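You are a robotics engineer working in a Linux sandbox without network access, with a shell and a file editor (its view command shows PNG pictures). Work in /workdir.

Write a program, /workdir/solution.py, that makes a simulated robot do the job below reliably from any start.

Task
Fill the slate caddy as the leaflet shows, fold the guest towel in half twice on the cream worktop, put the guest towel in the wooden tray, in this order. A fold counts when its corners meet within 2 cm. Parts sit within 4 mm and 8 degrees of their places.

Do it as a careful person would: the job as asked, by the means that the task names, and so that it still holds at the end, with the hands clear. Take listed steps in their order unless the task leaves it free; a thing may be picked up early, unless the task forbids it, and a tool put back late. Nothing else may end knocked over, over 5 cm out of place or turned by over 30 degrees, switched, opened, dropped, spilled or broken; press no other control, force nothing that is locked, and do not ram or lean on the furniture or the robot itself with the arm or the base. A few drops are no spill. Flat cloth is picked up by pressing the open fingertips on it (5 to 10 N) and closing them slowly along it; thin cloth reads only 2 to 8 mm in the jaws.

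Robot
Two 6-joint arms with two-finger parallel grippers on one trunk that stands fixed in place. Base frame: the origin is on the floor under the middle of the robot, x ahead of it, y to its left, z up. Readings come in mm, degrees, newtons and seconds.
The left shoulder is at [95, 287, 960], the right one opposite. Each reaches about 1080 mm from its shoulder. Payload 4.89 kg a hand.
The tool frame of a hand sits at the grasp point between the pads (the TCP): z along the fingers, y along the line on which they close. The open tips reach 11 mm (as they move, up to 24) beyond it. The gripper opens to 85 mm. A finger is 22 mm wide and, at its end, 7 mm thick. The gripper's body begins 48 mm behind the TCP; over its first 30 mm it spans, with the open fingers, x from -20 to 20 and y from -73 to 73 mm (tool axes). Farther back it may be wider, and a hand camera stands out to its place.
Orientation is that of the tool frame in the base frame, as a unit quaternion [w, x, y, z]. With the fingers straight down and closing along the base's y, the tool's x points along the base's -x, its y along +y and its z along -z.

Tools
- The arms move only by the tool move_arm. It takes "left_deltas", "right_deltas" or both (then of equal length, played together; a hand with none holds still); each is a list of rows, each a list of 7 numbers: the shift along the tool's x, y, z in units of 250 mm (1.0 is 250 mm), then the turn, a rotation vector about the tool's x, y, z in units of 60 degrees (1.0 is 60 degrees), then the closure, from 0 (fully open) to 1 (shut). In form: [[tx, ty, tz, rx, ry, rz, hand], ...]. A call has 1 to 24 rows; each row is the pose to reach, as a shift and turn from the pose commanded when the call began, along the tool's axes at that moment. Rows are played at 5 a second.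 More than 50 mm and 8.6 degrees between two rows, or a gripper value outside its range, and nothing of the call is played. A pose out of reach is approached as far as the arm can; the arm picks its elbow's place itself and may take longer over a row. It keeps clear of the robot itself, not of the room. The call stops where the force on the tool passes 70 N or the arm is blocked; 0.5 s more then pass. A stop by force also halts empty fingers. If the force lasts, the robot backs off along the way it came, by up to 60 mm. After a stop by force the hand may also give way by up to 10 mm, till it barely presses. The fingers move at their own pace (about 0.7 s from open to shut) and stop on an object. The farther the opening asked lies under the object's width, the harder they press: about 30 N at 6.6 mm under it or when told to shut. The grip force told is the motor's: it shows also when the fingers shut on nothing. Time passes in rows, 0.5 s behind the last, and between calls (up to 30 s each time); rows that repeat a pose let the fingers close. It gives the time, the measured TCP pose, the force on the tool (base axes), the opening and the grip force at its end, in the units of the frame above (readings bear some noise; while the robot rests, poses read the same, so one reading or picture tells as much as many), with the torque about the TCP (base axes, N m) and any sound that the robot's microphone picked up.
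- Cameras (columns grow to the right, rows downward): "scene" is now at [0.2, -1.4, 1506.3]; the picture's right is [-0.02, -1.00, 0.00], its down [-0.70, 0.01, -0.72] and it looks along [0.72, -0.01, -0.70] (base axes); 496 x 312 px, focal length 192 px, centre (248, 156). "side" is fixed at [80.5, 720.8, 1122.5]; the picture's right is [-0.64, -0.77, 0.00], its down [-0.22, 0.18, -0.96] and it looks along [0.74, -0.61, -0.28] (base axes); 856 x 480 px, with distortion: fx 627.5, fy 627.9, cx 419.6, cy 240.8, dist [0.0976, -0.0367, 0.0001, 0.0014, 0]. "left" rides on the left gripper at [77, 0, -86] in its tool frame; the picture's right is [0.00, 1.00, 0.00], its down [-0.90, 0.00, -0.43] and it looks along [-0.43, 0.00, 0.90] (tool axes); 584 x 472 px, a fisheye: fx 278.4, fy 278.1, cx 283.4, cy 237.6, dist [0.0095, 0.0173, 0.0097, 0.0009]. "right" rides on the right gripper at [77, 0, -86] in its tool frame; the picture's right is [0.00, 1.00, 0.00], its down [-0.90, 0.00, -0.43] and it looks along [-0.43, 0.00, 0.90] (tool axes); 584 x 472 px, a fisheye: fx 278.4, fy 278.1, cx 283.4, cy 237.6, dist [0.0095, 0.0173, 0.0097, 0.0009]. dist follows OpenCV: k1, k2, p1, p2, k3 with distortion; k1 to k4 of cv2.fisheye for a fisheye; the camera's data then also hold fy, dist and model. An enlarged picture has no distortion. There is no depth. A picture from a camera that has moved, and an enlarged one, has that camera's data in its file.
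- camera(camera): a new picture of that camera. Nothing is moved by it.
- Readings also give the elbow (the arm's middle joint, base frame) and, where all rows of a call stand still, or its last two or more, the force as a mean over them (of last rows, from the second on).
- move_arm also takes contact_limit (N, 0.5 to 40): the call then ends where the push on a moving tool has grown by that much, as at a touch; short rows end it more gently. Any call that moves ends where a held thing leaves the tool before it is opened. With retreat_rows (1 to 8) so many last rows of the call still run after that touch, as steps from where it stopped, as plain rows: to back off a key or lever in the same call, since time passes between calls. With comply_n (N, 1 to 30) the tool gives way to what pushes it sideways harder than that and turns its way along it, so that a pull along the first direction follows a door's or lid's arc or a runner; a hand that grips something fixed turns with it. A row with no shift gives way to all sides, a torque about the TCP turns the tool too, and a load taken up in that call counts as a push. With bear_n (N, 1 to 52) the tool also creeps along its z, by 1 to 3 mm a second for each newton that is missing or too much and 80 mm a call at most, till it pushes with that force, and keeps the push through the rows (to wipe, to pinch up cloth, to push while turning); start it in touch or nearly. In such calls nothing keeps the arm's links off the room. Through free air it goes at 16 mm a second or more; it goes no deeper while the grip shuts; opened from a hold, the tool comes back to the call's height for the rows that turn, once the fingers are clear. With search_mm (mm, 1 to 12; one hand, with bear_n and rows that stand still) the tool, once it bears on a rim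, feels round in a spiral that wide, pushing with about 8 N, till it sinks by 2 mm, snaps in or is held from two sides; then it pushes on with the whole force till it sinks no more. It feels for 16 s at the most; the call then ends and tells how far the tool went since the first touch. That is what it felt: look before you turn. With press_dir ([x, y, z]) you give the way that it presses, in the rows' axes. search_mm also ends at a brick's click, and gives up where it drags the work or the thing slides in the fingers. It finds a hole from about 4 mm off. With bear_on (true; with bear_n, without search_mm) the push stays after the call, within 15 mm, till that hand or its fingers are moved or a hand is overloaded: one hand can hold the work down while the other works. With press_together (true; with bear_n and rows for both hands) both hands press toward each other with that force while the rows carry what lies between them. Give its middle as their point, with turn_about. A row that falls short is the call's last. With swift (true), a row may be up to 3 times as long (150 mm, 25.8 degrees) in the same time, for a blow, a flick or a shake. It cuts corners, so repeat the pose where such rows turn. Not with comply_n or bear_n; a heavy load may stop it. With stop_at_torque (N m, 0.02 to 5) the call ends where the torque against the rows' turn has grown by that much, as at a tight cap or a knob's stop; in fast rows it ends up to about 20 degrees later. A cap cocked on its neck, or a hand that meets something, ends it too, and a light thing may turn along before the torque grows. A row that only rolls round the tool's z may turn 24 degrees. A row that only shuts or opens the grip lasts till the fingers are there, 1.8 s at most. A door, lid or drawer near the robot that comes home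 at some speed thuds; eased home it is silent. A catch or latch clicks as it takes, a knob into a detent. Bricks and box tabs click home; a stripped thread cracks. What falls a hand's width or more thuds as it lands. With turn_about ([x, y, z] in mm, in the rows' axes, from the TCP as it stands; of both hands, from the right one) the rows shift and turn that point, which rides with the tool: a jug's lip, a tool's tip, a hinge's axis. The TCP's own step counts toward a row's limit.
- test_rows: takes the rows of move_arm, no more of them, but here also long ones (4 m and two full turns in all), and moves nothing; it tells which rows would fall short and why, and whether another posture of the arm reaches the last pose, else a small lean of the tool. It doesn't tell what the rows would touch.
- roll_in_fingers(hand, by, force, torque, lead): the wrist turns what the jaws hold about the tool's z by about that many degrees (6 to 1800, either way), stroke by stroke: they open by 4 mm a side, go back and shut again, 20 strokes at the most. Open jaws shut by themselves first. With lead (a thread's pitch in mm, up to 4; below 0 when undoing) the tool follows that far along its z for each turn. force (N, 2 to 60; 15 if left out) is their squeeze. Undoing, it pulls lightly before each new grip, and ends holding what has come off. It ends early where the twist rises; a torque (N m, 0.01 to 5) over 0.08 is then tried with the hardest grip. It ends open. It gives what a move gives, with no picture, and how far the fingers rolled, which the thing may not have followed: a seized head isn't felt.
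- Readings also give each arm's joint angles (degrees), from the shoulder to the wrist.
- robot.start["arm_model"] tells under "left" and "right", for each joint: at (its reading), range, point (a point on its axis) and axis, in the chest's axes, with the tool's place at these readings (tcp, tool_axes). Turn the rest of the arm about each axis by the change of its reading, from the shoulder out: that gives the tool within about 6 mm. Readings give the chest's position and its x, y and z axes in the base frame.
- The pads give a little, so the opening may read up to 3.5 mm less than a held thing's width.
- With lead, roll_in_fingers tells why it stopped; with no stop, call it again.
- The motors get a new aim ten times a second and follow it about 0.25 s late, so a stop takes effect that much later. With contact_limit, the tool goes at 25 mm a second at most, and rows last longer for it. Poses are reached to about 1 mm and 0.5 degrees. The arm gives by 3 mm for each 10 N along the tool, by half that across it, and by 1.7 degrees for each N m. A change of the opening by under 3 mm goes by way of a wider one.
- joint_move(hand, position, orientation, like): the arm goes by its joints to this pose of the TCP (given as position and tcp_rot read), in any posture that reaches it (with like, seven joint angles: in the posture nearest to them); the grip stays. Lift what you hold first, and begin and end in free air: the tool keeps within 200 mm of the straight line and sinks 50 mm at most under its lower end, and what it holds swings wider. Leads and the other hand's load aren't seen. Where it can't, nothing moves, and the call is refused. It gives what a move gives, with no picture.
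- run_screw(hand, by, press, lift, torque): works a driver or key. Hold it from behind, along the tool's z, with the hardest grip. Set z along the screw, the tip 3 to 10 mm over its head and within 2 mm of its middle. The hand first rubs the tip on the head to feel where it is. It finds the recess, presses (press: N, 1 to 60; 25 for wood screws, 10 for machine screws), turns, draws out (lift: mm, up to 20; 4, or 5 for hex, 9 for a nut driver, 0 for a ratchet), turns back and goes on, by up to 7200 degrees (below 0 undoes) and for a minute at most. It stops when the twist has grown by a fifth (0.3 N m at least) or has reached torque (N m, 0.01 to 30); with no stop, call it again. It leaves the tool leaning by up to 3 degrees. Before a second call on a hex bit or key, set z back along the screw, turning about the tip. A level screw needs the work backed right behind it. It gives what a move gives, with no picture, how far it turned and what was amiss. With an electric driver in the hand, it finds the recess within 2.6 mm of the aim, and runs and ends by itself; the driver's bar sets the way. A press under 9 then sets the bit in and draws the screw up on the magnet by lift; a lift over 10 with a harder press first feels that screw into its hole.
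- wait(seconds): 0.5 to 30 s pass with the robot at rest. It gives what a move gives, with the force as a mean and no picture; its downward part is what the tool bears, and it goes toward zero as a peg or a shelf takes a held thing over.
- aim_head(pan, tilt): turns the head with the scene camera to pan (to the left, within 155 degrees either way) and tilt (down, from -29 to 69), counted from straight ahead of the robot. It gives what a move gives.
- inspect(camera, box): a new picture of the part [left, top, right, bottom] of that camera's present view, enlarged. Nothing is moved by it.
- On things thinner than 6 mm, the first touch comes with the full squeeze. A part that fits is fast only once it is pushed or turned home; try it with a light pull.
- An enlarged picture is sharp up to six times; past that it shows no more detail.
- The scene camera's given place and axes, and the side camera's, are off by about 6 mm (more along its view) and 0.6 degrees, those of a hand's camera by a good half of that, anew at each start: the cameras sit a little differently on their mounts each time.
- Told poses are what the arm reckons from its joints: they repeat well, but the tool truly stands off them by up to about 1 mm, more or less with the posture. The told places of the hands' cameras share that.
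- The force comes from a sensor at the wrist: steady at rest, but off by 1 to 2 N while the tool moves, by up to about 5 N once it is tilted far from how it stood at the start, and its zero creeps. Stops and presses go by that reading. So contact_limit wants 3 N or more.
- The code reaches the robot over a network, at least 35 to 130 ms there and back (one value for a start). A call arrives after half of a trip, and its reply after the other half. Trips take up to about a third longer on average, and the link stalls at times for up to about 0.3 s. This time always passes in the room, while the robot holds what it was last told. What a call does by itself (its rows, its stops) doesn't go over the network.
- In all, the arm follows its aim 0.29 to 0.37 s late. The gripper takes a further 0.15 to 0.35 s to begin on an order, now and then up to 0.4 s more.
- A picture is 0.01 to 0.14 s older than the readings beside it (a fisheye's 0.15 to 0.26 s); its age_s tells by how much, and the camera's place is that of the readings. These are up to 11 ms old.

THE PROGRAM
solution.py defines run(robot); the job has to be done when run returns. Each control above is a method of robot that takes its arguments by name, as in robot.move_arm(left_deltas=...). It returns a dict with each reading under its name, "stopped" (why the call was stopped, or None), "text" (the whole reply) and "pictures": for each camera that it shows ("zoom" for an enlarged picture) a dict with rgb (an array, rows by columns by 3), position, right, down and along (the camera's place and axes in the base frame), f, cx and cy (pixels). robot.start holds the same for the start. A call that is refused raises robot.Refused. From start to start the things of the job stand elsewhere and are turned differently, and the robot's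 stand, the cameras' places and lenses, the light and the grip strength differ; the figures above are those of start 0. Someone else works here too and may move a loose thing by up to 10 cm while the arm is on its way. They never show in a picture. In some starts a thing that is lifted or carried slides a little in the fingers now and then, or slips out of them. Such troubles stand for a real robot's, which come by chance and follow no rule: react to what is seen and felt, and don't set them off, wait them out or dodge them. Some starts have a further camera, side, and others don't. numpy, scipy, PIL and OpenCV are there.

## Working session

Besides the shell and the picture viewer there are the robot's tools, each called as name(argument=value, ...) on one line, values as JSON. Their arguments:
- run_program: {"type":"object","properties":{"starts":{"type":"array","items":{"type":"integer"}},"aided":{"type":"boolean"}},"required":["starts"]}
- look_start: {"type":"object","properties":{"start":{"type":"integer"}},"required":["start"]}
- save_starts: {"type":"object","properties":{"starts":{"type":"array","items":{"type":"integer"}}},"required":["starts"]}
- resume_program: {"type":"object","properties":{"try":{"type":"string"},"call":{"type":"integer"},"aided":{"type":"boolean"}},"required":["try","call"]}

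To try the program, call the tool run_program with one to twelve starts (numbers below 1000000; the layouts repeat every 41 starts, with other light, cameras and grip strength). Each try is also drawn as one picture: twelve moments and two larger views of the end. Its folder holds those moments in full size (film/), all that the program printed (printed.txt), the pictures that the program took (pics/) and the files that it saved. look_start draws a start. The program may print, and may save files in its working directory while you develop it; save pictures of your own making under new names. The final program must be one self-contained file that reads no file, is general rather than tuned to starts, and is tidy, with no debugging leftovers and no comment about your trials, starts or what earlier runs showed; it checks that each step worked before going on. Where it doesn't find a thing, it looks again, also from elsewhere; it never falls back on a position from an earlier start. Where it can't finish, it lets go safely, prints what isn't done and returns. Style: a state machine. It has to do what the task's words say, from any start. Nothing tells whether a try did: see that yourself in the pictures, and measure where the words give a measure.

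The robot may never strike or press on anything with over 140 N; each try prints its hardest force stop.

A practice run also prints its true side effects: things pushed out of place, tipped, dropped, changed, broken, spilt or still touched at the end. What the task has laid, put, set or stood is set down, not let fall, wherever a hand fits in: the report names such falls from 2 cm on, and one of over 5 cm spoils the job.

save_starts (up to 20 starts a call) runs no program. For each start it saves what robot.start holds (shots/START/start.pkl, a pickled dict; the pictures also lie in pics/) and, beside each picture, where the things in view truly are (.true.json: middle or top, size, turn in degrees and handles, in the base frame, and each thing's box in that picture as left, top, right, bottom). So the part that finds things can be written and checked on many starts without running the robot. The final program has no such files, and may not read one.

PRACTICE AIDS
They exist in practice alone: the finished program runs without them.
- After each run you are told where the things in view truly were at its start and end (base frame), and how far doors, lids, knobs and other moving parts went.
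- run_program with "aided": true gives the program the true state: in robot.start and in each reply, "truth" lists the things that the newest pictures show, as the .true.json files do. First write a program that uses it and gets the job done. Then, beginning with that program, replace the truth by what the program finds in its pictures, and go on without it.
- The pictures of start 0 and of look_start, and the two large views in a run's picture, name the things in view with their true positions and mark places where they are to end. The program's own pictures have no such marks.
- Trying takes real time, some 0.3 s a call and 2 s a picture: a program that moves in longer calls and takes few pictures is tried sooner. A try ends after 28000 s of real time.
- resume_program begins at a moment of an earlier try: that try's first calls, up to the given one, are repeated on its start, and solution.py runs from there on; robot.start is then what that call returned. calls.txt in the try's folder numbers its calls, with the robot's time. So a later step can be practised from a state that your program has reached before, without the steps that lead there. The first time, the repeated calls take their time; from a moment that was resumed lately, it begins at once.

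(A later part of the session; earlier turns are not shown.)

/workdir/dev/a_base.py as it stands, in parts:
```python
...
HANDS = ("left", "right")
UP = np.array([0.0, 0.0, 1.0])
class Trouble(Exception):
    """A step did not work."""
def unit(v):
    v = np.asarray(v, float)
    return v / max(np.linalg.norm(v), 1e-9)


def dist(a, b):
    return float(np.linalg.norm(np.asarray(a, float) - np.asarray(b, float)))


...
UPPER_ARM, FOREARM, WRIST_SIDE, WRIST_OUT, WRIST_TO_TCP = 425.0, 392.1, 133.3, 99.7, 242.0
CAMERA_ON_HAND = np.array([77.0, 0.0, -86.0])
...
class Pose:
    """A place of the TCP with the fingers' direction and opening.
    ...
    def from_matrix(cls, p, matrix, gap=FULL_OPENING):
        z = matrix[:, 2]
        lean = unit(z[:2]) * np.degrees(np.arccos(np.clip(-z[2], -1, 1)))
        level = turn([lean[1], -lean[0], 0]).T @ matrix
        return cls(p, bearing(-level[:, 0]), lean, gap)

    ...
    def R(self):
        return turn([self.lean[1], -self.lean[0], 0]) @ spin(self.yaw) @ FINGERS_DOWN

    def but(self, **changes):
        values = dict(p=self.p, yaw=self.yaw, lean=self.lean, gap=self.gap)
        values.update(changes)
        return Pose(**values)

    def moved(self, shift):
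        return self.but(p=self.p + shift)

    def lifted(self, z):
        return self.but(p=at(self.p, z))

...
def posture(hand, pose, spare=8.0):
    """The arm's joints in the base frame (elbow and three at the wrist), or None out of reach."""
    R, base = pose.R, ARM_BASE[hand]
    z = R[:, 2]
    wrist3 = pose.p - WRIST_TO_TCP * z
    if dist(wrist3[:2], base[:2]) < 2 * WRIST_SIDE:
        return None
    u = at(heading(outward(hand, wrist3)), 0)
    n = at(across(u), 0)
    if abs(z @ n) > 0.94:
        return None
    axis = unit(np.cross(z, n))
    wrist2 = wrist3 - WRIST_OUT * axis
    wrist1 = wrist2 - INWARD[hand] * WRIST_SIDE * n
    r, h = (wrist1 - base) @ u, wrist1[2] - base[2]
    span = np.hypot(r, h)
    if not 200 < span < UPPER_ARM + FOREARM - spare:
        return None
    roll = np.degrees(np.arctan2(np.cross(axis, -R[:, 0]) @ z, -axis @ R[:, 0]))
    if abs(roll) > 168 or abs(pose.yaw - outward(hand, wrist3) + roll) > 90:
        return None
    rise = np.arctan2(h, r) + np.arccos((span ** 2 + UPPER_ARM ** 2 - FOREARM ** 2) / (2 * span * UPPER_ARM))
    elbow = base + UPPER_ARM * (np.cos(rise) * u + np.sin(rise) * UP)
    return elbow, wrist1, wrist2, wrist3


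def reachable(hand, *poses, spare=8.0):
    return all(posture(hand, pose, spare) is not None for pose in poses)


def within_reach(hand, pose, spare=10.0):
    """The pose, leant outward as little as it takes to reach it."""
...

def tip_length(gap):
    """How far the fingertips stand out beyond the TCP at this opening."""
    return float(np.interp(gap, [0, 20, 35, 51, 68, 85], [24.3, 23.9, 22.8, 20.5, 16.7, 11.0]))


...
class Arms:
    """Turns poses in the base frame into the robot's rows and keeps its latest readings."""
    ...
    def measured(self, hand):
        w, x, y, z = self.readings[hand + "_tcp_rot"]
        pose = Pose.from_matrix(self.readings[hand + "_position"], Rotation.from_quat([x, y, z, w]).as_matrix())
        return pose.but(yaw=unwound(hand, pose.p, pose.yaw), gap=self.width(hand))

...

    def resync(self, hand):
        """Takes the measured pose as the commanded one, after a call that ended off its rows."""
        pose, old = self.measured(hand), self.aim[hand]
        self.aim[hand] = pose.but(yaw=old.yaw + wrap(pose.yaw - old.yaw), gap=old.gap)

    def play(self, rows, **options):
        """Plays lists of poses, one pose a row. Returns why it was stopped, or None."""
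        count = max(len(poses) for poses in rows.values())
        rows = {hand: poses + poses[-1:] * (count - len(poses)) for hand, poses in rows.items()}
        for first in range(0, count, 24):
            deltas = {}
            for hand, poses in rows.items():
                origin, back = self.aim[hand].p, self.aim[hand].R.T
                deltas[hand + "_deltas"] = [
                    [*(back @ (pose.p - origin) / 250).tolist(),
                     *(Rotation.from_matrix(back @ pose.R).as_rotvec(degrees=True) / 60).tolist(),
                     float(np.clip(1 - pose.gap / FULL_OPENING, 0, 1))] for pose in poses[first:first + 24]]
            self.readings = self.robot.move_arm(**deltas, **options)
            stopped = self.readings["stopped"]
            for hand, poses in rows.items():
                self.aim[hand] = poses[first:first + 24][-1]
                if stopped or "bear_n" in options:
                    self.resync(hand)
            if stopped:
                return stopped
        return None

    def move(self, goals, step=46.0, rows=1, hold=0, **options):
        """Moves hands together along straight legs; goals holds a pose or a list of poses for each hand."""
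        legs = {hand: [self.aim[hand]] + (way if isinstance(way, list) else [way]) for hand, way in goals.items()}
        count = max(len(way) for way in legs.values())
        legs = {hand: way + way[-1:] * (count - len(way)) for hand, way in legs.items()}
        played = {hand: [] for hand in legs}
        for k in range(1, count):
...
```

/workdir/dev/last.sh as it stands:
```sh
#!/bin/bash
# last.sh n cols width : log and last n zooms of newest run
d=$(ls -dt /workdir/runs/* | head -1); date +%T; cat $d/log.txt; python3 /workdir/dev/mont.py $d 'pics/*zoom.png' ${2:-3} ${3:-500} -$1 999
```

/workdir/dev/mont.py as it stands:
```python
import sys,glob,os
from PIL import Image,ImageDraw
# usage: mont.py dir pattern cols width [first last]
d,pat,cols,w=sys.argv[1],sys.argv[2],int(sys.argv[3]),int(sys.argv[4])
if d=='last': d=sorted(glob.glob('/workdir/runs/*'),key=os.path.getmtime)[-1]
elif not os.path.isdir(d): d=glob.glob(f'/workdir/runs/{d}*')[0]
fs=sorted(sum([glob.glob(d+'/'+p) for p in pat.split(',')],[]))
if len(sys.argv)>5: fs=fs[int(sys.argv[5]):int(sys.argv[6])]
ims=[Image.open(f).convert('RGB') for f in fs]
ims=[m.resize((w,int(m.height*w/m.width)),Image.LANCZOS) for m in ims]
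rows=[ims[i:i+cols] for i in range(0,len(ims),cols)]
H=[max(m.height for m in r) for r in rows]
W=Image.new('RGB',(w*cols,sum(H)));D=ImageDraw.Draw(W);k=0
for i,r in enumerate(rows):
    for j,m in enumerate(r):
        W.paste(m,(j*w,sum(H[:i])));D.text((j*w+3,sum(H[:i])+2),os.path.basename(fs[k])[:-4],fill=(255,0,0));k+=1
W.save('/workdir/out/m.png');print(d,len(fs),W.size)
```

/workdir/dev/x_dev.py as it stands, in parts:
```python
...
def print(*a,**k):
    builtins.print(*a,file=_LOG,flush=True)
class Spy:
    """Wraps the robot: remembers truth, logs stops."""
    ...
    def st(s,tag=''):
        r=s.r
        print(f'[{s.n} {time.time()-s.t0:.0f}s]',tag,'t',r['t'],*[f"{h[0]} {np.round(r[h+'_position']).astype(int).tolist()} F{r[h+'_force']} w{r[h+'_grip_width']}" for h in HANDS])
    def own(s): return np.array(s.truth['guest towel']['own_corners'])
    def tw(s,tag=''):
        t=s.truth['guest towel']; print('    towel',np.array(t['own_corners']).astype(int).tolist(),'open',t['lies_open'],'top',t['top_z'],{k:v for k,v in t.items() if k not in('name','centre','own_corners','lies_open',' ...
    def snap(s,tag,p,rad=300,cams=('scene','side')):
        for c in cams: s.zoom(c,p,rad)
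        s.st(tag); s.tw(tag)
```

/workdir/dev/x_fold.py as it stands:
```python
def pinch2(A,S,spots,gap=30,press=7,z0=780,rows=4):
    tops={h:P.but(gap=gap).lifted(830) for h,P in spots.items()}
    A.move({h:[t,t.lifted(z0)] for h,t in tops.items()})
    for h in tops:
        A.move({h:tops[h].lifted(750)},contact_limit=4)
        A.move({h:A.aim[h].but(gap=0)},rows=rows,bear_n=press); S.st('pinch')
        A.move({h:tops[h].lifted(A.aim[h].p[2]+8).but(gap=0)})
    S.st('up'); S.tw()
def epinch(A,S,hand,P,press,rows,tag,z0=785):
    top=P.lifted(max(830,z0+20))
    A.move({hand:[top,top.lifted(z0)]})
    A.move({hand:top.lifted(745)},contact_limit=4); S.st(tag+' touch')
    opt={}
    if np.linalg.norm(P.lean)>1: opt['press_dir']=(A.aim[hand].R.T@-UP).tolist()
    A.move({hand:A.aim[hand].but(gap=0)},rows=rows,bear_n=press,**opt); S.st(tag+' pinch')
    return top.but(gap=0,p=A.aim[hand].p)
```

View /workdir/out/m.png

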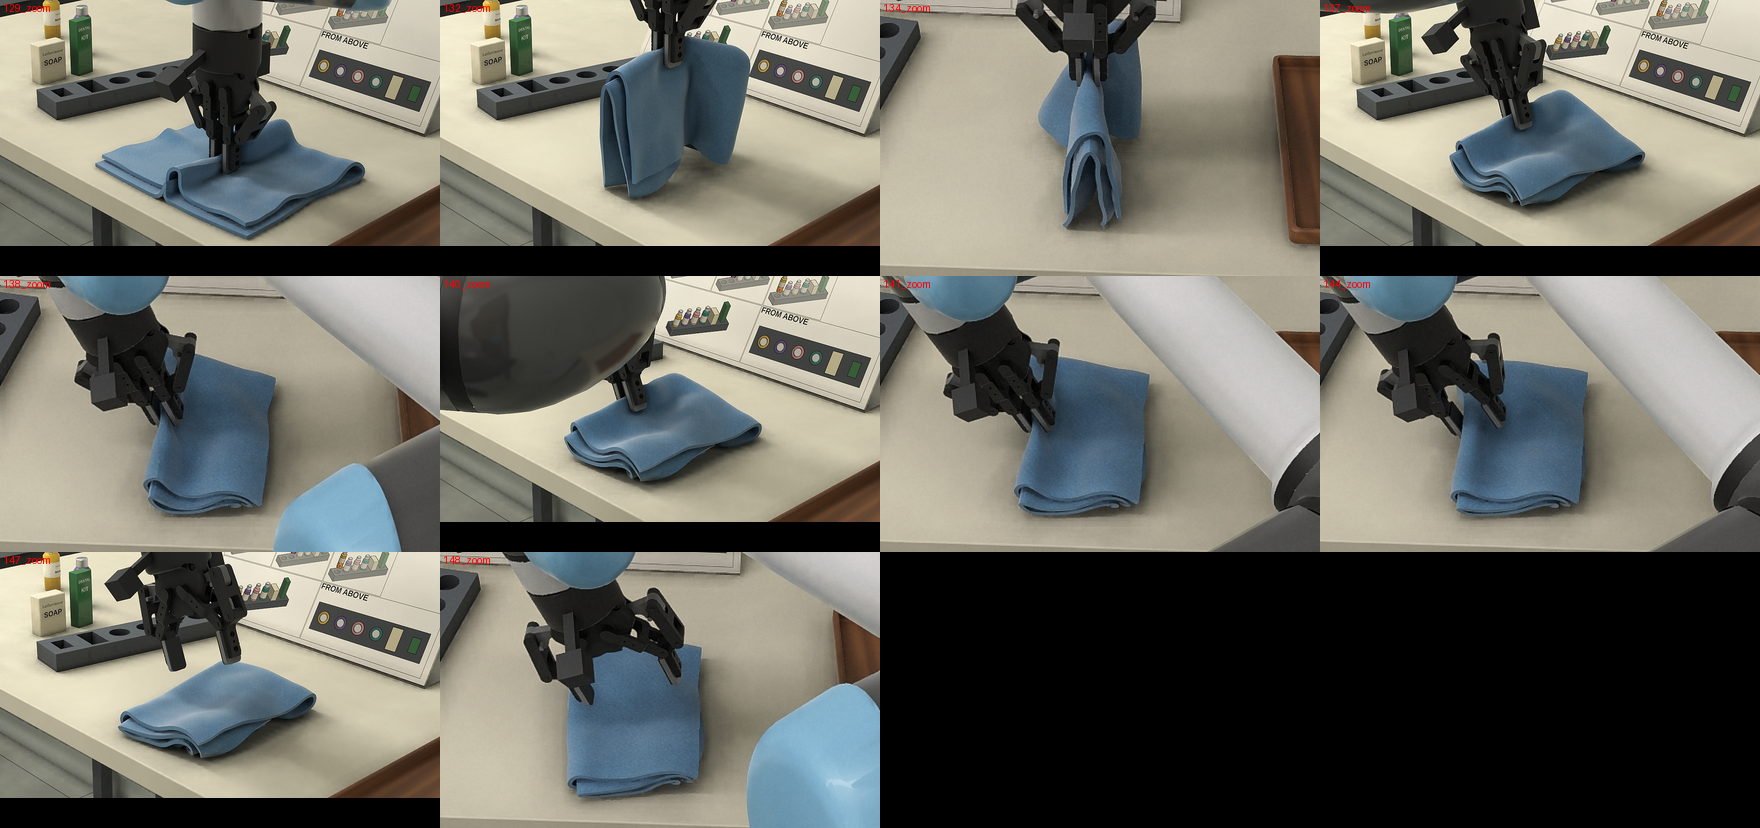

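```bash
cd /workdir
python3 - <<'EOF'
s=open('dev/a_base.py').read()
add='''def limbs(hand, pose):
    """Balls (middles and radii) that cover the hand, the wrist and the forearm."""
    joints = posture(hand, pose, spare=0.0)
    if joints is None:
        return None
    elbow, wrist1, wrist2, wrist3 = joints
    x, y, z = pose.R.T
    half = pose.gap / 2 + 6
    rods = [(pose.p + 12 * z + side * half * y, pose.p - 45 * z + side * half * y, 13) for side in (-1, 1)]
    rods += [(pose.p - 70 * z - 52 * y, pose.p - 70 * z + 52 * y, 22),
             (pose.p - 105 * z, wrist3 - 20 * z, 45),
             (pose.p - 115 * z, pose.p + pose.R @ CAMERA_ON_HAND, 22),
             (wrist3, wrist2 + 20 * unit(wrist2 - wrist3), 48),
             (wrist2, wrist1 + 20 * unit(wrist1 - wrist2), 48),
             (wrist1, elbow, 48)]
    middles = np.concatenate([np.linspace(a, b, 10) for a, b, _ in rods])
    return middles, np.repeat([radius for _, _, radius in rods], 10)


def clearance(left, right):
    """The room between the two arms at these poses; negative if they meet or do not reach."""
    a, b = limbs("left", left), limbs("right", right)
    if a is None or b is None:
        return -100.0
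    return float((np.linalg.norm(a[0][:, None] - b[0][None], axis=2) - a[1][:, None] - b[1][None]).min())


def tip_length'''
s=s.replace('def tip_length',add,1)
open('dev/a_base.py','w').write(s)
EOF
cat > /tmp/t.py <<'EOF'
exec(open('/workdir/dev/a_base.py').read())
for X,Y in((605,60),(655,30),(655,-20),(655,-70),(655,-170),(605,-170)):
  for far,near in (('right','left'),('left','right')):
    out=[]
    for dy,z in((120,768),(30,860),(-90,790)):
        F=within_reach(far,Pose([X+20+170,Y+dy,z],0,gap=44))
        for l in range(0,70,5):
            N=Pose([X+20+25,Y+dy,z],0,(l,0),gap=44)
            c=clearance(*((N,F) if far=='right' else (F,N)))
            if c>15: break
        out.append((int(np.linalg.norm(F.lean)),l))
    print(X,Y,far,out)
EOF
python3 /tmp/t.py; grep -n "fall\|short\|reach" runs/014_start16/calls.txt | head; tail -8 runs/014_start16/calls.txt | cut -c1-250
```

```text
605 60 right [(10, 20), (0, 15), (0, 20)]
605 60 left [(0, 20), (0, 20), (0, 20)]
655 30 right [(14, 25), (3, 20), (0, 20)]
655 30 left [(0, 20), (0, 20), (1, 20)]
655 -20 right [(8, 25), (0, 20), (0, 20)]
655 -20 left [(0, 20), (0, 20), (10, 25)]
655 -70 right [(0, 20), (0, 20), (0, 20)]
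655 -70 left [(0, 20), (1, 20), (15, 25)]
655 -170 right [(0, 20), (0, 20), (0, 25)]
655 -170 left [(0, 20), (16, 25), (38, 65)]
605 -170 right [(0, 20), (0, 20), (0, 25)]
605 -170 left [(0, 20), (5, 20), (24, 15)]
119 133.7 s inspect
120 133.8 s inspect
121 135.3 s move_arm
122 135.3 s inspect
123 136.3 s move_arm
124 138.1 s move_arm
125 138.1 s inspect
126 138.2 s inspect
```

```bash
cd /workdir && cat >> dev/x_fold.py <<'EOF'
def pinch_both(A,S,spots,press=10,rows=5):
    tops={h:P.lifted(840) for h,P in spots.items()}
    A.move({h:[t,t.lifted(780)] for h,t in tops.items()})
    A.move({h:t.lifted(772) for h,t in tops.items()})
    A.move({h:A.aim[h] for h in tops},rows=5,bear_n=press); S.st('bear')
    A.move({h:A.aim[h].but(gap=0) for h in tops},rows=rows,bear_n=press); S.st('pinch')
    return {h:t.but(gap=0,p=A.aim[h].p) for h,t in tops.items()}
EOF
cat > dev/e11.py <<'EOF'
def run(robot):
    S=Spy(robot); A=Arms(S)
    S.camera(camera='scene'); C=S.own(); S.tw()
    x=C[0][0]; y=C[0][1]
    F=within_reach('right',Pose([x+165,y-13,770],0,gap=40)); N=Pose([x+22,y-13,0],0,(22,0),gap=40)
    A.move({'left':N.lifted(900).moved([-40,60,0]),'right':F.lifted(880)})
    P=pinch_both(A,S,{'left':N,'right':F})
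    mid=[x+100,y-120,780]
    S.snap('pinched',mid,220,('side','scene')); C=S.own(); yr=C[3][1]; y0=P['left'].p[1]
    ye=yr+30; r=(y0-ye)/2
    def arc(angles): return {h:[Q.but(p=[Q.p[0],ye+r+r*np.cos(a),Q.p[2]+5+80*np.sin(a)+17*a/np.pi]) for a in np.radians(angles)] for h,Q in P.items()}
    A.move(arc([20,45,70,90]),step=20); S.snap('top',mid,220,('side',))
    A.move(arc([110,135,160,180]),step=20); S.snap('down',mid,220,('side','scene'))
    A.move({h:A.aim[h].but(gap=36) for h in HANDS}); S.snap('open',mid,220,('side',))
    A.move({h:[A.aim[h].moved([0,-20,10]),A.aim[h].moved([0,-35,60])] for h in HANDS},step=25)
    A.move({'left':Pose([500,350,950],0),'right':Pose([700,-300,950],0)}); S.snap('away',mid,220,('side','scene'))
EOF
cat dev/a_base.py dev/x_dev.py dev/x_fold.py dev/e11.py > solution.py
```

```text
(no output)
```

resume_program(try="011_start16", call=101, aided=true)

```text
start 16: the program ran to its end; ended at 138 s after 21 calls; force stops 0; side effects: none; picture: runs/015_start16/film.png
truly, at the start (base frame, mm): slate caddy middle [816.0, 335.0, 753.0], turned 81.0 degrees; mini shampoo middle [894.0, 641.0, 780.0], turned 41.0 degrees; mini conditioner middle [876.0, 531.0, 780.0], turned 113.0 degrees; mini lotion middle [700.0, 623.0, 780.0], turned -11.0 degrees; mini shower gel middle [620.0, 466.0, 780.0], turned -97.0 degrees; guest soap middle [764.0, 466.0, 770.0], turned 0.0 degrees; dental kit middle [820.0, 461.0, 782.0], turned -173.0 degrees; guest towel middle [773.0, 53.0, 762.0], its own corners [[802.0, 131.0, 743.0], [725.0, 24.0, 743.0], [711.0, -58.0, 746.0], [847.0, 100.0, 744.0]], 26% lying open; cream worktop top [955.0, 100.0, 740.0], turned -90.0 degrees; towel tray top [770.0, -235.0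, 746.0], turned -90.0 degrees
truly, at the end (base frame, mm): slate caddy middle [816.0, 335.0, 753.0], turned 81.0 degrees; mini conditioner middle [876.0, 531.0, 780.0], turned 113.0 degrees; mini lotion middle [700.0, 623.0, 780.0], turned -11.0 degrees; mini shower gel middle [620.0, 466.0, 780.0], turned -97.0 degrees; guest soap middle [764.0, 466.0, 770.0], turned 0.0 degrees; dental kit middle [820.0, 461.0, 782.0], turned -173.0 degrees; guest towel middle [728.0, 22.0, 752.0], its own corners [[702.0, 164.0, 743.0], [635.0, -66.0, 766.0], [627.0, -54.0, 749.0], [624.0, -59.0, 743.0]], 33% lying open; cream worktop top [955.0, 100.0, 740.0], turned -90.0 degrees; towel tray top [770.0, -235.0, 746.0], turned -90.0 degrees; wooden tray middle [770.0, -235.0, 751.0], turned -90.0 degrees
```

```bash
cd /workdir && dev/last.sh 8 4 440
```

```text
18:33:28
    towel [[621, 196, 743], [630, 198, 750], [629, -75, 752], [625, -79, 743]] open 0.52 top 761.0 
[5 22s] bear t 122.4 l [646, 182, 770] F[-2.0, -0.8, 7.5] w40.9 r [786, 183, 769] F[-2.0, -0.8, 9.6] w40.0
[6 46s] pinch t 126.3 l [647, 182, 772] F[-0.8, -2.3, 10.4] w4.0 r [787, 183, 770] F[-0.3, -2.9, 9.1] w4.0
[10 52s] pinched t 126.3 l [647, 182, 772] F[-0.8, -2.3, 10.4] w4.0 r [787, 183, 770] F[-0.3, -2.9, 9.1] w4.0
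    towel [[629, 213, 743], [633, 183, 751], [628, -56, 751], [624, -60, 743]] open 0.5 top 765.0 
[12 70s] top t 129.2 l [647, 76, 859] F[0.5, -0.3, 0.1] w4.0 r [786, 76, 857] F[0.3, 0.9, -0.4] w4.0
    towel [[653, 211, 743], [634, 78, 839], [628, -56, 751], [624, -60, 743]] open 0.41 top 852.0 
[15 88s] down t 131.8 l [648, -30, 787] F[0.1, -1.5, 1.1] w4.0 r [787, -29, 785] F[0.5, 0.8, 0.5] w4.0
    towel [[695, 159, 743], [634, -28, 767], [628, -55, 751], [624, -60, 743]] open 0.32 top 780.0 
[17 98s] open t 133.4 l [648, -29, 787] F[0.4, -0.7, 0.3] w36.0 r [787, -29, 785] F[0.4, 0.3, -0.2] w36.0
    towel [[697, 164, 743], [634, -32, 784], [627, -54, 749], [624, -59, 743]] open 0.33 top 790.0 
[21 112s] away t 137.8 l [499, 349, 946] F[-0.5, 0.6, 0.1] w85.1 r [700, -300, 942] F[0.3, 0.3, -0.4] w85.1
    towel [[702, 164, 743], [635, -66, 766], [627, -54, 749], [624, -59, 743]] open 0.33 top 792.0 
/workdir/runs/015_start16 8 (1760, 552)
```

View /workdir/out/m.png

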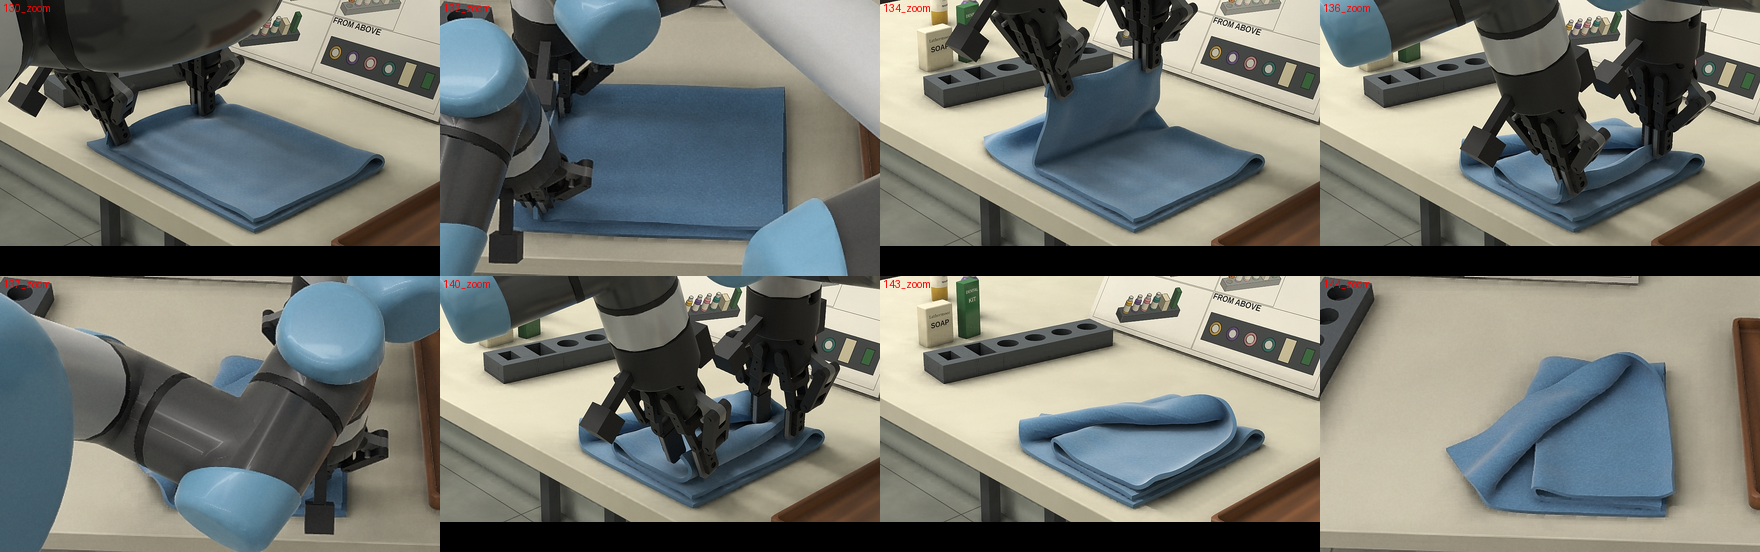

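```bash
cd /workdir
cat > dev/e12.py <<'EOF'
def run(robot):
    S=Spy(robot); A=Arms(S); X=605
    S.camera(camera='scene'); C=S.own(); S.tw()
    x=C[:,0].mean(); y=C[:,1].mean()
    P=Pose([x+100,y,830],0,gap=85)
    A.move({'right':[P,P.lifted(768)],'left':Pose([X-90,y+150,850],45,(60,0),gap=40)})
    A.move({'right':A.aim['right']},rows=4,bear_n=4)
    A.move({'right':A.aim['right'].moved([X-28-x,0,0])},step=12,bear_n=4)
    A.move({'right':A.aim['right'].lifted(850)})
    mid=[x+50,y,780]
    S.snap('slid',mid,220,('side',)); C=S.own(); x=C[:,0].mean(); y=C[0][1]
    F=within_reach('right',Pose([x+186,y-15,770],0,(0,-3),gap=44)); N=Pose([X-29,y-14,744],90,(90,0),gap=44)
    print(reachable('left',N),clearance(N,F))
    A.move({'left':[N.moved([-60,0,0]),N]})
    F=epinch(A,S,'right',F,10,5,'far',790)
    S.camera(camera='scene'); C=S.own(); S.tw()
    N=N.but(p=[N.p[0],C[0][1]-14,744]); A.move({'left':N}); N=N.but(gap=0); A.move({'left':N})
    S.snap('pinched',mid,220,('side','scene')); C=S.own(); yr=C[3][1]
    def arc(angles):
        out={'left':[],'right':[]}
        for a in np.radians(angles):
            ye=yr+14; r=(N.p[1]-ye)/2
            out['left'].append(N.but(p=[N.p[0],ye+r+r*np.cos(a),744+100*np.sin(a)+20*a/np.pi],yaw=90-np.degrees(a)))
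            ye=yr+32; r=(F.p[1]-ye)/2
            out['right'].append(F.but(p=[F.p[0],ye+r+r*np.cos(a),775+85*np.sin(a)+25*a/np.pi],lean=(0,0)))
        return out
    A.move(arc([20,45,70,90]),step=20); S.snap('top',mid,220,('side',))
    A.move(arc([110,135,160,180]),step=20); S.snap('down',mid,220,('side','scene')); S.camera(camera='left')
    A.move({'right':A.aim['right'].but(gap=36)})
    A.move({'right':[A.aim['right'].moved([0,-20,10]),A.aim['right'].moved([0,-35,60]),Pose([700,-300,950],0)]},step=25)
    A.move({'left':A.aim['left'].but(gap=22)}); S.snap('open',mid,220,('side',))
    A.move({'left':A.aim['left'].moved([-60,0,0])},step=20)
    S.snap('away',mid,220,('side','scene'))
EOF
cat dev/a_base.py dev/x_dev.py dev/x_fold.py dev/e12.py > solution.py
```

```text
(no output)
```

resume_program(try="011_start16", call=101, aided=true)

```text
start 16: the program ran to its end; ended at 152 s after 30 calls; force stops 1, the hardest at 79 N; side effects: none; picture: runs/016_start16/film.png
truly, at the start (base frame, mm): slate caddy middle [816.0, 335.0, 753.0], turned 81.0 degrees; mini shampoo middle [894.0, 641.0, 780.0], turned 41.0 degrees; mini conditioner middle [876.0, 531.0, 780.0], turned 113.0 degrees; mini lotion middle [700.0, 623.0, 780.0], turned -11.0 degrees; mini shower gel middle [620.0, 466.0, 780.0], turned -97.0 degrees; guest soap middle [764.0, 466.0, 770.0], turned 0.0 degrees; dental kit middle [820.0, 461.0, 782.0], turned -173.0 degrees; guest towel middle [773.0, 53.0, 762.0], its own corners [[802.0, 131.0, 743.0], [725.0, 24.0, 743.0], [711.0, -58.0, 746.0], [847.0, 100.0, 744.0]], 26% lying open; cream worktop top [955.0, 100.0, 740.0], turned -90.0 degrees; towel tray top [770.0, -235.0, 746.0], turned -90.0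 degrees
truly, at the end (base frame, mm): slate caddy middle [816.0, 335.0, 753.0], turned 81.0 degrees; mini shampoo middle [894.0, 641.0, 780.0], turned 41.0 degrees; mini conditioner middle [876.0, 531.0, 780.0], turned 113.0 degrees; mini lotion middle [700.0, 623.0, 780.0], turned -11.0 degrees; mini shower gel middle [620.0, 466.0, 780.0], turned -97.0 degrees; guest soap middle [764.0, 466.0, 770.0], turned 0.0 degrees; dental kit middle [820.0, 461.0, 782.0], turned -173.0 degrees; guest towel middle [697.0, 50.0, 746.0], its own corners [[636.0, 205.0, 743.0], [650.0, 205.0, 749.0], [571.0, -58.0, 749.0], [573.0, -61.0, 727.0]], 50% lying open; cream worktop top [955.0, 100.0, 740.0], turned -90.0 degrees; towel tray top [770.0, -235.0, 746.0], turned -90.0 degrees; wooden tray middle [770.0, -235.0, 751.0], turned -90.0 degrees
```

```bash
cd /workdir && dev/last.sh 9 3 540
```

```text
18:38:15
    towel [[621, 196, 743], [630, 198, 750], [629, -75, 752], [625, -79, 743]] open 0.52 top 761.0 
[7 25s] slid t 122.9 l [515, 210, 850] F[0.6, -3.2, 0.9] w40.3 r [677, 61, 848] F[0.0, -0.1, -0.5] w85.1
    towel [[581, 196, 739], [589, 199, 751], [588, -76, 752], [585, -80, 741]] open 0.53 top 761.0 
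True 90.65358639250854
[10 37s] far touch t 129.1 l [517, 195, 798] F[1.7, -3.1, 1.7] w42.8 r [771, 181, 769] F[0.4, 0.1, 2.7] w44.5
[11 59s] far pinch t 132.8 l [517, 195, 798] F[1.7, -2.8, 1.6] w42.8 r [772, 181, 770] F[-0.6, -2.4, 8.9] w4.9
    towel [[596, 212, 743], [604, 214, 750], [596, -63, 751], [592, -67, 743]] open 0.49 top 763.0 
[17 87s] pinched t 136.6 l [518, 201, 802] F[0.9, -3.3, 1.5] w0.0 r [772, 181, 770] F[-1.0, -2.5, 8.7] w4.9
    towel [[596, 212, 743], [604, 214, 750], [596, -63, 751], [592, -67, 743]] open 0.5 top 763.0 
[19 97s] top t 138.2 l [527, 180, 831] F[0.7, -3.0, 0.5] w0.0 r [770, 175, 794] F[0.6, 0.1, -0.5] w4.3
    towel [[596, 212, 743], [604, 214, 750], [596, -63, 751], [592, -67, 743]] open 0.49 top 788.0 
  STOP 20 stopped in row 14 (right hand): the force on the tool passed its limit at 79 N (the readings are from after the stop); the commanded pose is now the measured one
[22 127s] down t 142.4 l [537, 38, 867] F[0.9, -3.7, 0.8] w0.0 r [774, 80, 774] F[-0.7, 0.7, 4.9] w4.9
    towel [[645, 204, 743], [660, 196, 771], [572, -58, 749], [573, -62, 728]] open 0.46 top 780.0 
[27 155s] open t 150.0 l [538, 38, 867] F[1.1, -3.3, 1.0] w22.0 r [700, -300, 951] F[0.7, 0.2, 0.3] w84.8
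    towel [[636, 205, 743], [650, 205, 749], [571, -58, 749], [573, -61, 727]] open 0.5 top 760.0 
[30 158s] away t 151.4 l [477, 38, 867] F[1.3, -3.0, 1.6] w22.0 r [700, -300, 951] F[0.7, 0.2, 0.0] w84.8
    towel [[636, 205, 743], [650, 205, 749], [571, -58, 749], [573, -61, 727]] open 0.5 top 760.0 
/workdir/runs/016_start16 9 (1620, 1017)
```

View /workdir/out/m.png

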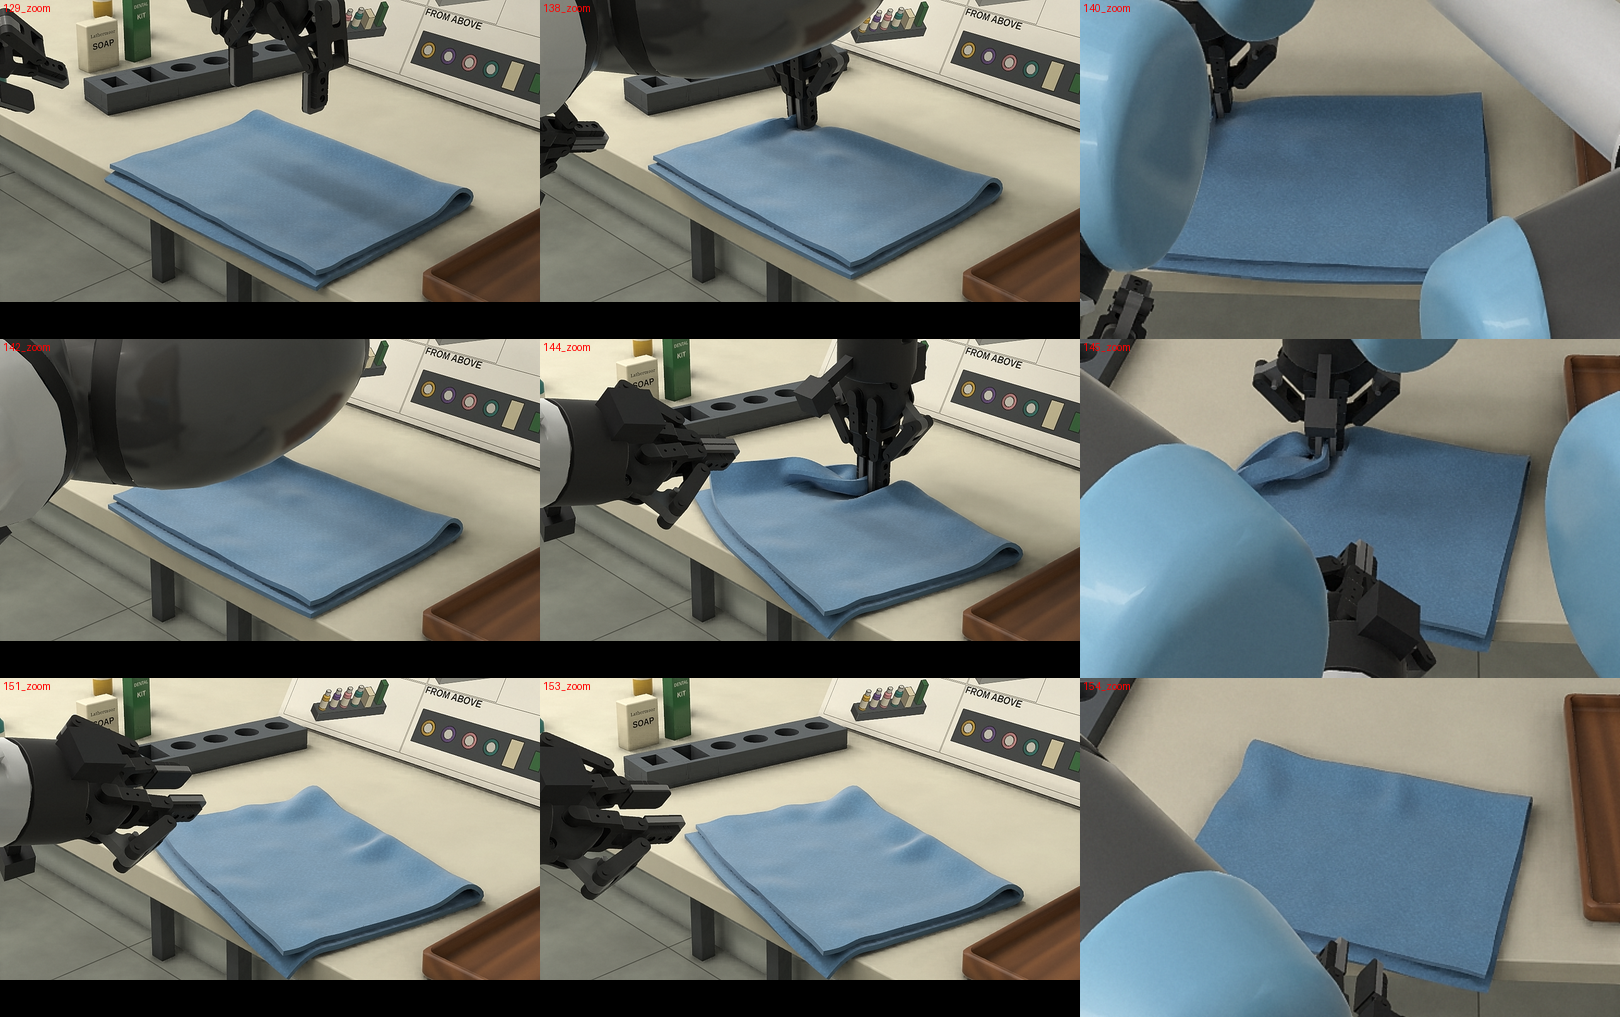

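```bash
cd /workdir
cat >> dev/x_dev.py <<'EOF'
def tr(S,A,hand,poses):
    o,b=A.aim[hand].p,A.aim[hand].R.T
    rows=[[*(b@(p.p-o)/250).tolist(),*(Rotation.from_matrix(b@p.R).as_rotvec(degrees=True)/60).tolist(),0.0] for p in poses]
    r=S.test_rows(**{hand+'_deltas':rows}); return r
EOF
cat > dev/e13.py <<'EOF'
def run(robot):
    S=Spy(robot); A=Arms(S); X=605
    for j in S.start.get('arm_model',{}).get('left',{}).items(): print(j)
    for hand,y in (('left',180),('left',-60),('right',-60),('right',180)):
        for l in (90,75,60):
          for yaw in (90,0,-90):
            r=tr(S,A,hand,[Pose([X-60,y,900],yaw/2,(l/2,0)),Pose([X-60,y,850],yaw,(l,0)),Pose([X-29,y,744],yaw,(l,0))])
            print(hand,y,l,yaw,r['text'][:330])
    print({k:v for k,v in r.items() if k not in('truth','text')})
EOF
cat dev/a_base.py dev/x_dev.py dev/x_fold.py dev/e13.py > solution.py
```

```text
(no output)
```

resume_program(try="011_start16", call=101)

```text
start 16: the program ran to its end; ended at 116 s after 36 calls; force stops 0; side effects: none; picture: runs/017_start16/film.png
truly, at the start (base frame, mm): slate caddy middle [816.0, 335.0, 753.0], turned 81.0 degrees; mini shampoo middle [894.0, 641.0, 780.0], turned 41.0 degrees; mini conditioner middle [876.0, 531.0, 780.0], turned 113.0 degrees; mini lotion middle [700.0, 623.0, 780.0], turned -11.0 degrees; mini shower gel middle [620.0, 466.0, 780.0], turned -97.0 degrees; guest soap middle [764.0, 466.0, 770.0], turned 0.0 degrees; dental kit middle [820.0, 461.0, 782.0], turned -173.0 degrees; guest towel middle [773.0, 53.0, 762.0], its own corners [[802.0, 131.0, 743.0], [725.0, 24.0, 743.0], [711.0, -58.0, 746.0], [847.0, 100.0, 744.0]], 26% lying open; cream worktop top [955.0, 100.0, 740.0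], turned -90.0 degrees; towel tray top [770.0, -235.0, 746.0], turned -90.0 degrees
truly, at the end (base frame, mm): slate caddy middle [816.0, 335.0, 753.0], turned 81.0 degrees; mini shampoo middle [894.0, 641.0, 780.0], turned 41.0 degrees; mini conditioner middle [876.0, 531.0, 780.0], turned 113.0 degrees; mini lotion middle [700.0, 623.0, 780.0], turned -11.0 degrees; mini shower gel middle [620.0, 466.0, 780.0], turned -97.0 degrees; guest soap middle [764.0, 466.0, 770.0], turned 0.0 degrees; dental kit middle [820.0, 461.0, 782.0], turned -173.0 degrees; guest towel middle [726.0, 60.0, 746.0], its own corners [[621.0, 196.0, 743.0], [630.0, 198.0, 750.0], [629.0, -75.0, 752.0], [625.0, -79.0, 743.0]], 52% lying open; cream worktop top [955.0, 100.0, 740.0], turned -90.0 degrees; towel tray top [770.0, -235.0, 746.0], turned -90.0 degrees; wooden tray middle [770.0, -235.0, 751.0], turned -90.0 degrees
```

```bash
cd /workdir && cut -c1-300 runs/017_start16/log.txt | head -60; python3 -c "
import pickle
d=pickle.load(open('shots/0/start.pkl','rb')); print(d['arm_model']['left'])"
```

```text
('at', [-25.37, -0.56, 0.0, 112.52, 112.03, 89.95, -25.42])
('range', [[-170.0, 170.0], [-95.0, 112.0], [0.0, 0.0], [2.0, 164.0], [-66.0, 273.0], [-170.0, 170.0], [-175.0, 175.0]])
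('point', [[60.0, 420.0, 0.0], [119.1, 295.3, 0.0], [119.1, 295.3, 0.0], [59.2, 411.9, 425.0], [387.7, 567.6, 278.4], [442.1, 452.9, 278.4], [532.7, 495.7, 178.6]])
('axis', [[0.0, 0.0, -1.0], [-0.4284, 0.9036, 0.0], [0.0, 0.0, 0.0], [-0.4284, 0.9036, 0.0], [0.4284, -0.9036, 0.0], [0.9036, 0.4284, 0.0013], [-0.0016, 0.0001, 1.0]])
('slides', [False, False, False, False, False, False, False])
('tcp', [532.9, 495.7, 36.5])
('tool_axes', [[-1.0, 0.0008, -0.0016], [0.0008, 1.0, -0.0001], [0.0016, -0.0001, -1.0]])
left 180 90 90 left hand would fall short: row 2, 3 (row 2: joint 4 at its end (1 is at the shoulder); short by 9.0 mm and 11.0 degrees; another posture of the arm reaches the last pose)
left 180 90 0 left hand would fall short: row 2, 3 (row 2: joint 4 at its end (1 is at the shoulder); short by 7.0 mm and 6.0 degrees; no clear posture reaches the last pose from here; it does with the tool turned by [0.0, 15.0, 0.0] degrees about the base axes)
left 180 90 -90 left hand would fall short: row 2, 3 (row 2: joint 4 at its end (1 is at the shoulder); short by 7.0 mm and 8.0 degrees; another posture of the arm reaches the last pose)
left 180 75 90 every row is in reach
left 180 75 0 every row is in reach
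left 180 75 -90 every row is in reach
left 180 60 90 every row is in reach
left 180 60 0 every row is in reach
left 180 60 -90 every row is in reach
left -60 90 90 every row is in reach
left -60 90 0 every row is in reach
left -60 90 -90 every row is in reach
left -60 75 90 every row is in reach
left -60 75 0 every row is in reach
left -60 75 -90 every row is in reach
left -60 60 90 every row is in reach
left -60 60 0 every row is in reach
left -60 60 -90 every row is in reach
right -60 90 90 every row is in reach
right -60 90 0 every row is in reach
right -60 90 -90 every row is in reach
right -60 75 90 every row is in reach
right -60 75 0 every row is in reach
right -60 75 -90 every row is in reach
right -60 60 90 every row is in reach
right -60 60 0 every row is in reach
right -60 60 -90 every row is in reach
right 180 90 90 every row is in reach
right 180 90 0 every row is in reach
right 180 90 -90 every row is in reach
right 180 75 90 every row is in reach
right 180 75 0 every row is in reach
right 180 75 -90 every row is in reach
right 180 60 90 every row is in reach
right 180 60 0 every row is in reach
right 180 60 -90 every row is in reach
{'stopped': None, 'every row is in reach': '', 'pictures': {}}
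{'at': [-14.8, 8.16, 0.0, 95.18, 103.32, 89.99, -14.82], 'range': [[-170.0, 170.0], [-95.0, 112.0], [0.0, 0.0], [2.0, 164.0], [-66.0, 273.0], [-170.0, 170.0], [-175.0, 175.0]], 'point': [[60.0, 420.0, 0.0], [95.3, 286.6, 0.0], [95.3, 286.6, 0.0], [120.1, 428.6, 420.7], [488.9, 526.1, 330.2], [521.3, 403.3, 330.2], [618.0, 428.8, 230.2]], 'axis': [[0.0, 0.0, -1.0], [-0.2555, 0.9668, 0.0], [0.0, 0.0, 0.0], [-0.2555, 0.9668, 0.0], [0.2555, -0.9668, 0.0], [0.9668, 0.2555, -0.0004], [0.0004, 0.0002, 1.0]], 'slides': [False, False, False, False, False, False, False], 'tcp': [617.9, 428.8, 88.1], 'tool_axes': [[-1.0, 0.0004, 0.0004], [0.0004, 1.0, -0.0002], [-0.0004, -0.0002, -1.0]]}
```

```bash
cd /workdir && python3 - <<'EOF'
s=open('dev/a_base.py').read()
s=s.replace('''    elbow = base + UPPER_ARM * (np.cos(rise) * u + np.sin(rise) * UP)
''','''    elbow = base + UPPER_ARM * (np.cos(rise) * u + np.sin(rise) * UP)
    forearm = np.degrees(np.arctan2((wrist1 - elbow) @ u, (wrist1 - elbow)[2])) % 360
    if forearm + np.degrees(np.arctan2(axis[2], axis @ u)) > 269:
        return None
''')
s=s.replace('''            stopped = self.readings["stopped"]
            for hand, poses in rows.items():
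                self.aim[hand] = poses[first:first + 24][-1]
                if stopped or "bear_n" in options:
                    self.resync(hand)
            if stopped:
                return stopped
        return None
''','''            stopped = self.readings["stopped"]
            yielding = "bear_n" in options
            short = False
            for hand, poses in rows.items():
                self.aim[hand] = poses[first:first + 24][-1]
                off = self.is_off(hand)
                short |= off and not (stopped or yielding)
                if stopped or yielding or off:
                    self.resync(hand)
            if short:
                raise Trouble("an arm fell short of its pose")
            if stopped:
                return stopped
        return None
''')
s=s.replace('''    def resync(self, hand):''','''    def is_off(self, hand):
        pose, aim = self.measured(hand), self.aim[hand]
        return dist(pose.p, aim.p) > 15 or Rotation.from_matrix(pose.R.T @ aim.R).magnitude() > 0.1

    def resync(self, hand):''')
open('dev/a_base.py','w').write(s)
s=open('dev/e12.py').read()
s=s.replace("X-28-x","X-33-x").replace("90,(90,0),gap=44","90,(78,0),gap=44").replace("X-29,y-14,744","X-29,y-14,746").replace("-14,744]","-14,746]")
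s=s.replace("744+100*np.sin(a)+20*a/np.pi","746+100*np.sin(a)+20*a/np.pi")
s=s.replace("""    F=epinch(A,S,'right',F,10,5,'far',790)
    S.camera(camera='scene'); C=S.own(); S.tw()
    N=N.but(p=[N.p[0],C[0][1]-14,746]); A.move({'left':N}); N=N.but(gap=0); A.move({'left':N})
""","""    N=N.but(gap=0); A.move({'left':N}); S.snap('clamp',N.p,100,('side',))
    F=epinch(A,S,'right',F,10,5,'far',790)
""")
open('dev/e12.py','w').write(s)
EOF
cat dev/a_base.py dev/x_dev.py dev/x_fold.py dev/e12.py > solution.py; python3 - <<'EOF'
exec(open('/workdir/dev/a_base.py').read())
for l in (90,85,80,78,75): print(l,[reachable('left',Pose([576,y,744],90,(l,0))) for y in (210,180,100,-60)])
EOF
```

```text
90 [False, False, False, True]
85 [False, False, True, True]
80 [False, False, True, True]
78 [False, False, True, True]
75 [False, True, True, True]
```

resume_program(try="011_start16", call=101, aided=true)

```text
start 16: the program crashed; ended at 126 s after 8 calls; force stops 0; side effects: none; picture: runs/018_start16/film.png
truly, at the start (base frame, mm): slate caddy middle [816.0, 335.0, 753.0], turned 81.0 degrees; mini shampoo middle [894.0, 641.0, 780.0], turned 41.0 degrees; mini conditioner middle [876.0, 531.0, 780.0], turned 113.0 degrees; mini lotion middle [700.0, 623.0, 780.0], turned -11.0 degrees; mini shower gel middle [620.0, 466.0, 780.0], turned -97.0 degrees; guest soap middle [764.0, 466.0, 770.0], turned 0.0 degrees; dental kit middle [820.0, 461.0, 782.0], turned -173.0 degrees; guest towel middle [773.0, 53.0, 762.0], its own corners [[802.0, 131.0, 743.0], [725.0, 24.0, 743.0], [711.0, -58.0, 746.0], [847.0, 100.0, 744.0]], 26% lying open; cream worktop top [955.0, 100.0, 740.0], turned -90.0 degrees; towel tray top [770.0, -235.0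, 746.0], turned -90.0 degrees
truly, at the end (base frame, mm): slate caddy middle [816.0, 335.0, 753.0], turned 81.0 degrees; mini shampoo middle [894.0, 641.0, 780.0], turned 41.0 degrees; mini conditioner middle [876.0, 531.0, 780.0], turned 113.0 degrees; mini lotion middle [700.0, 623.0, 780.0], turned -11.0 degrees; mini shower gel middle [620.0, 466.0, 780.0], turned -97.0 degrees; guest soap middle [764.0, 466.0, 770.0], turned 0.0 degrees; dental kit middle [820.0, 461.0, 782.0], turned -173.0 degrees; guest towel middle [680.0, 60.0, 746.0], its own corners [[580.0, 197.0, 732.0], [585.0, 199.0, 750.0], [583.0, -76.0, 752.0], [581.0, -80.0, 736.0]], 52% lying open; cream worktop top [955.0, 100.0, 740.0], turned -90.0 degrees; towel tray top [770.0, -235.0, 746.0], turned -90.0 degrees; wooden tray middle [770.0, -235.0, 751.0], turned -90.0 degrees; leaflet middle [1084.0, 176.0, 873.0], turned -91.0 degrees
Traceback (most recent call last):
  File "solution.py", line 354, in run
    A.move({'left':[N.moved([-60,0,0]),N]})
    ~~~~~~^^^^^^^^^^^^^^^^^^^^^^^^^^^^^^^^^
  File "solution.py", line 273, in move
    return self.play({hand: poses + poses[-1:] * hold for hand, poses in played.items()}, **options)
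           ~~~~~~~~~^^^^^^^^^^^^^^^^^^^^^^^^^^^^^^^^^^^^^^^^^^^^^^^^^^^^^^^^^^^^^^^^^^^^^^^^^^^^^^^^
  File "solution.py", line 254, in play
    raise Trouble("an arm fell short of its pose")
<run_path>.Trouble: an arm fell short of its pose
```

```bash
cd /workdir && dev/last.sh 9 3 540
```

```text
18:41:27
    towel [[621, 196, 743], [630, 198, 750], [629, -75, 752], [625, -79, 743]] open 0.52 top 761.0 
[7 26s] slid t 122.9 l [516, 210, 850] F[0.7, -2.9, 0.9] w40.9 r [672, 60, 848] F[0.2, -0.2, -0.3] w85.1
    towel [[580, 197, 732], [585, 199, 750], [583, -76, 752], [581, -80, 736]] open 0.52 top 761.0 
False -100.0
/workdir/runs/018_start16 2 (1620, 339)
```

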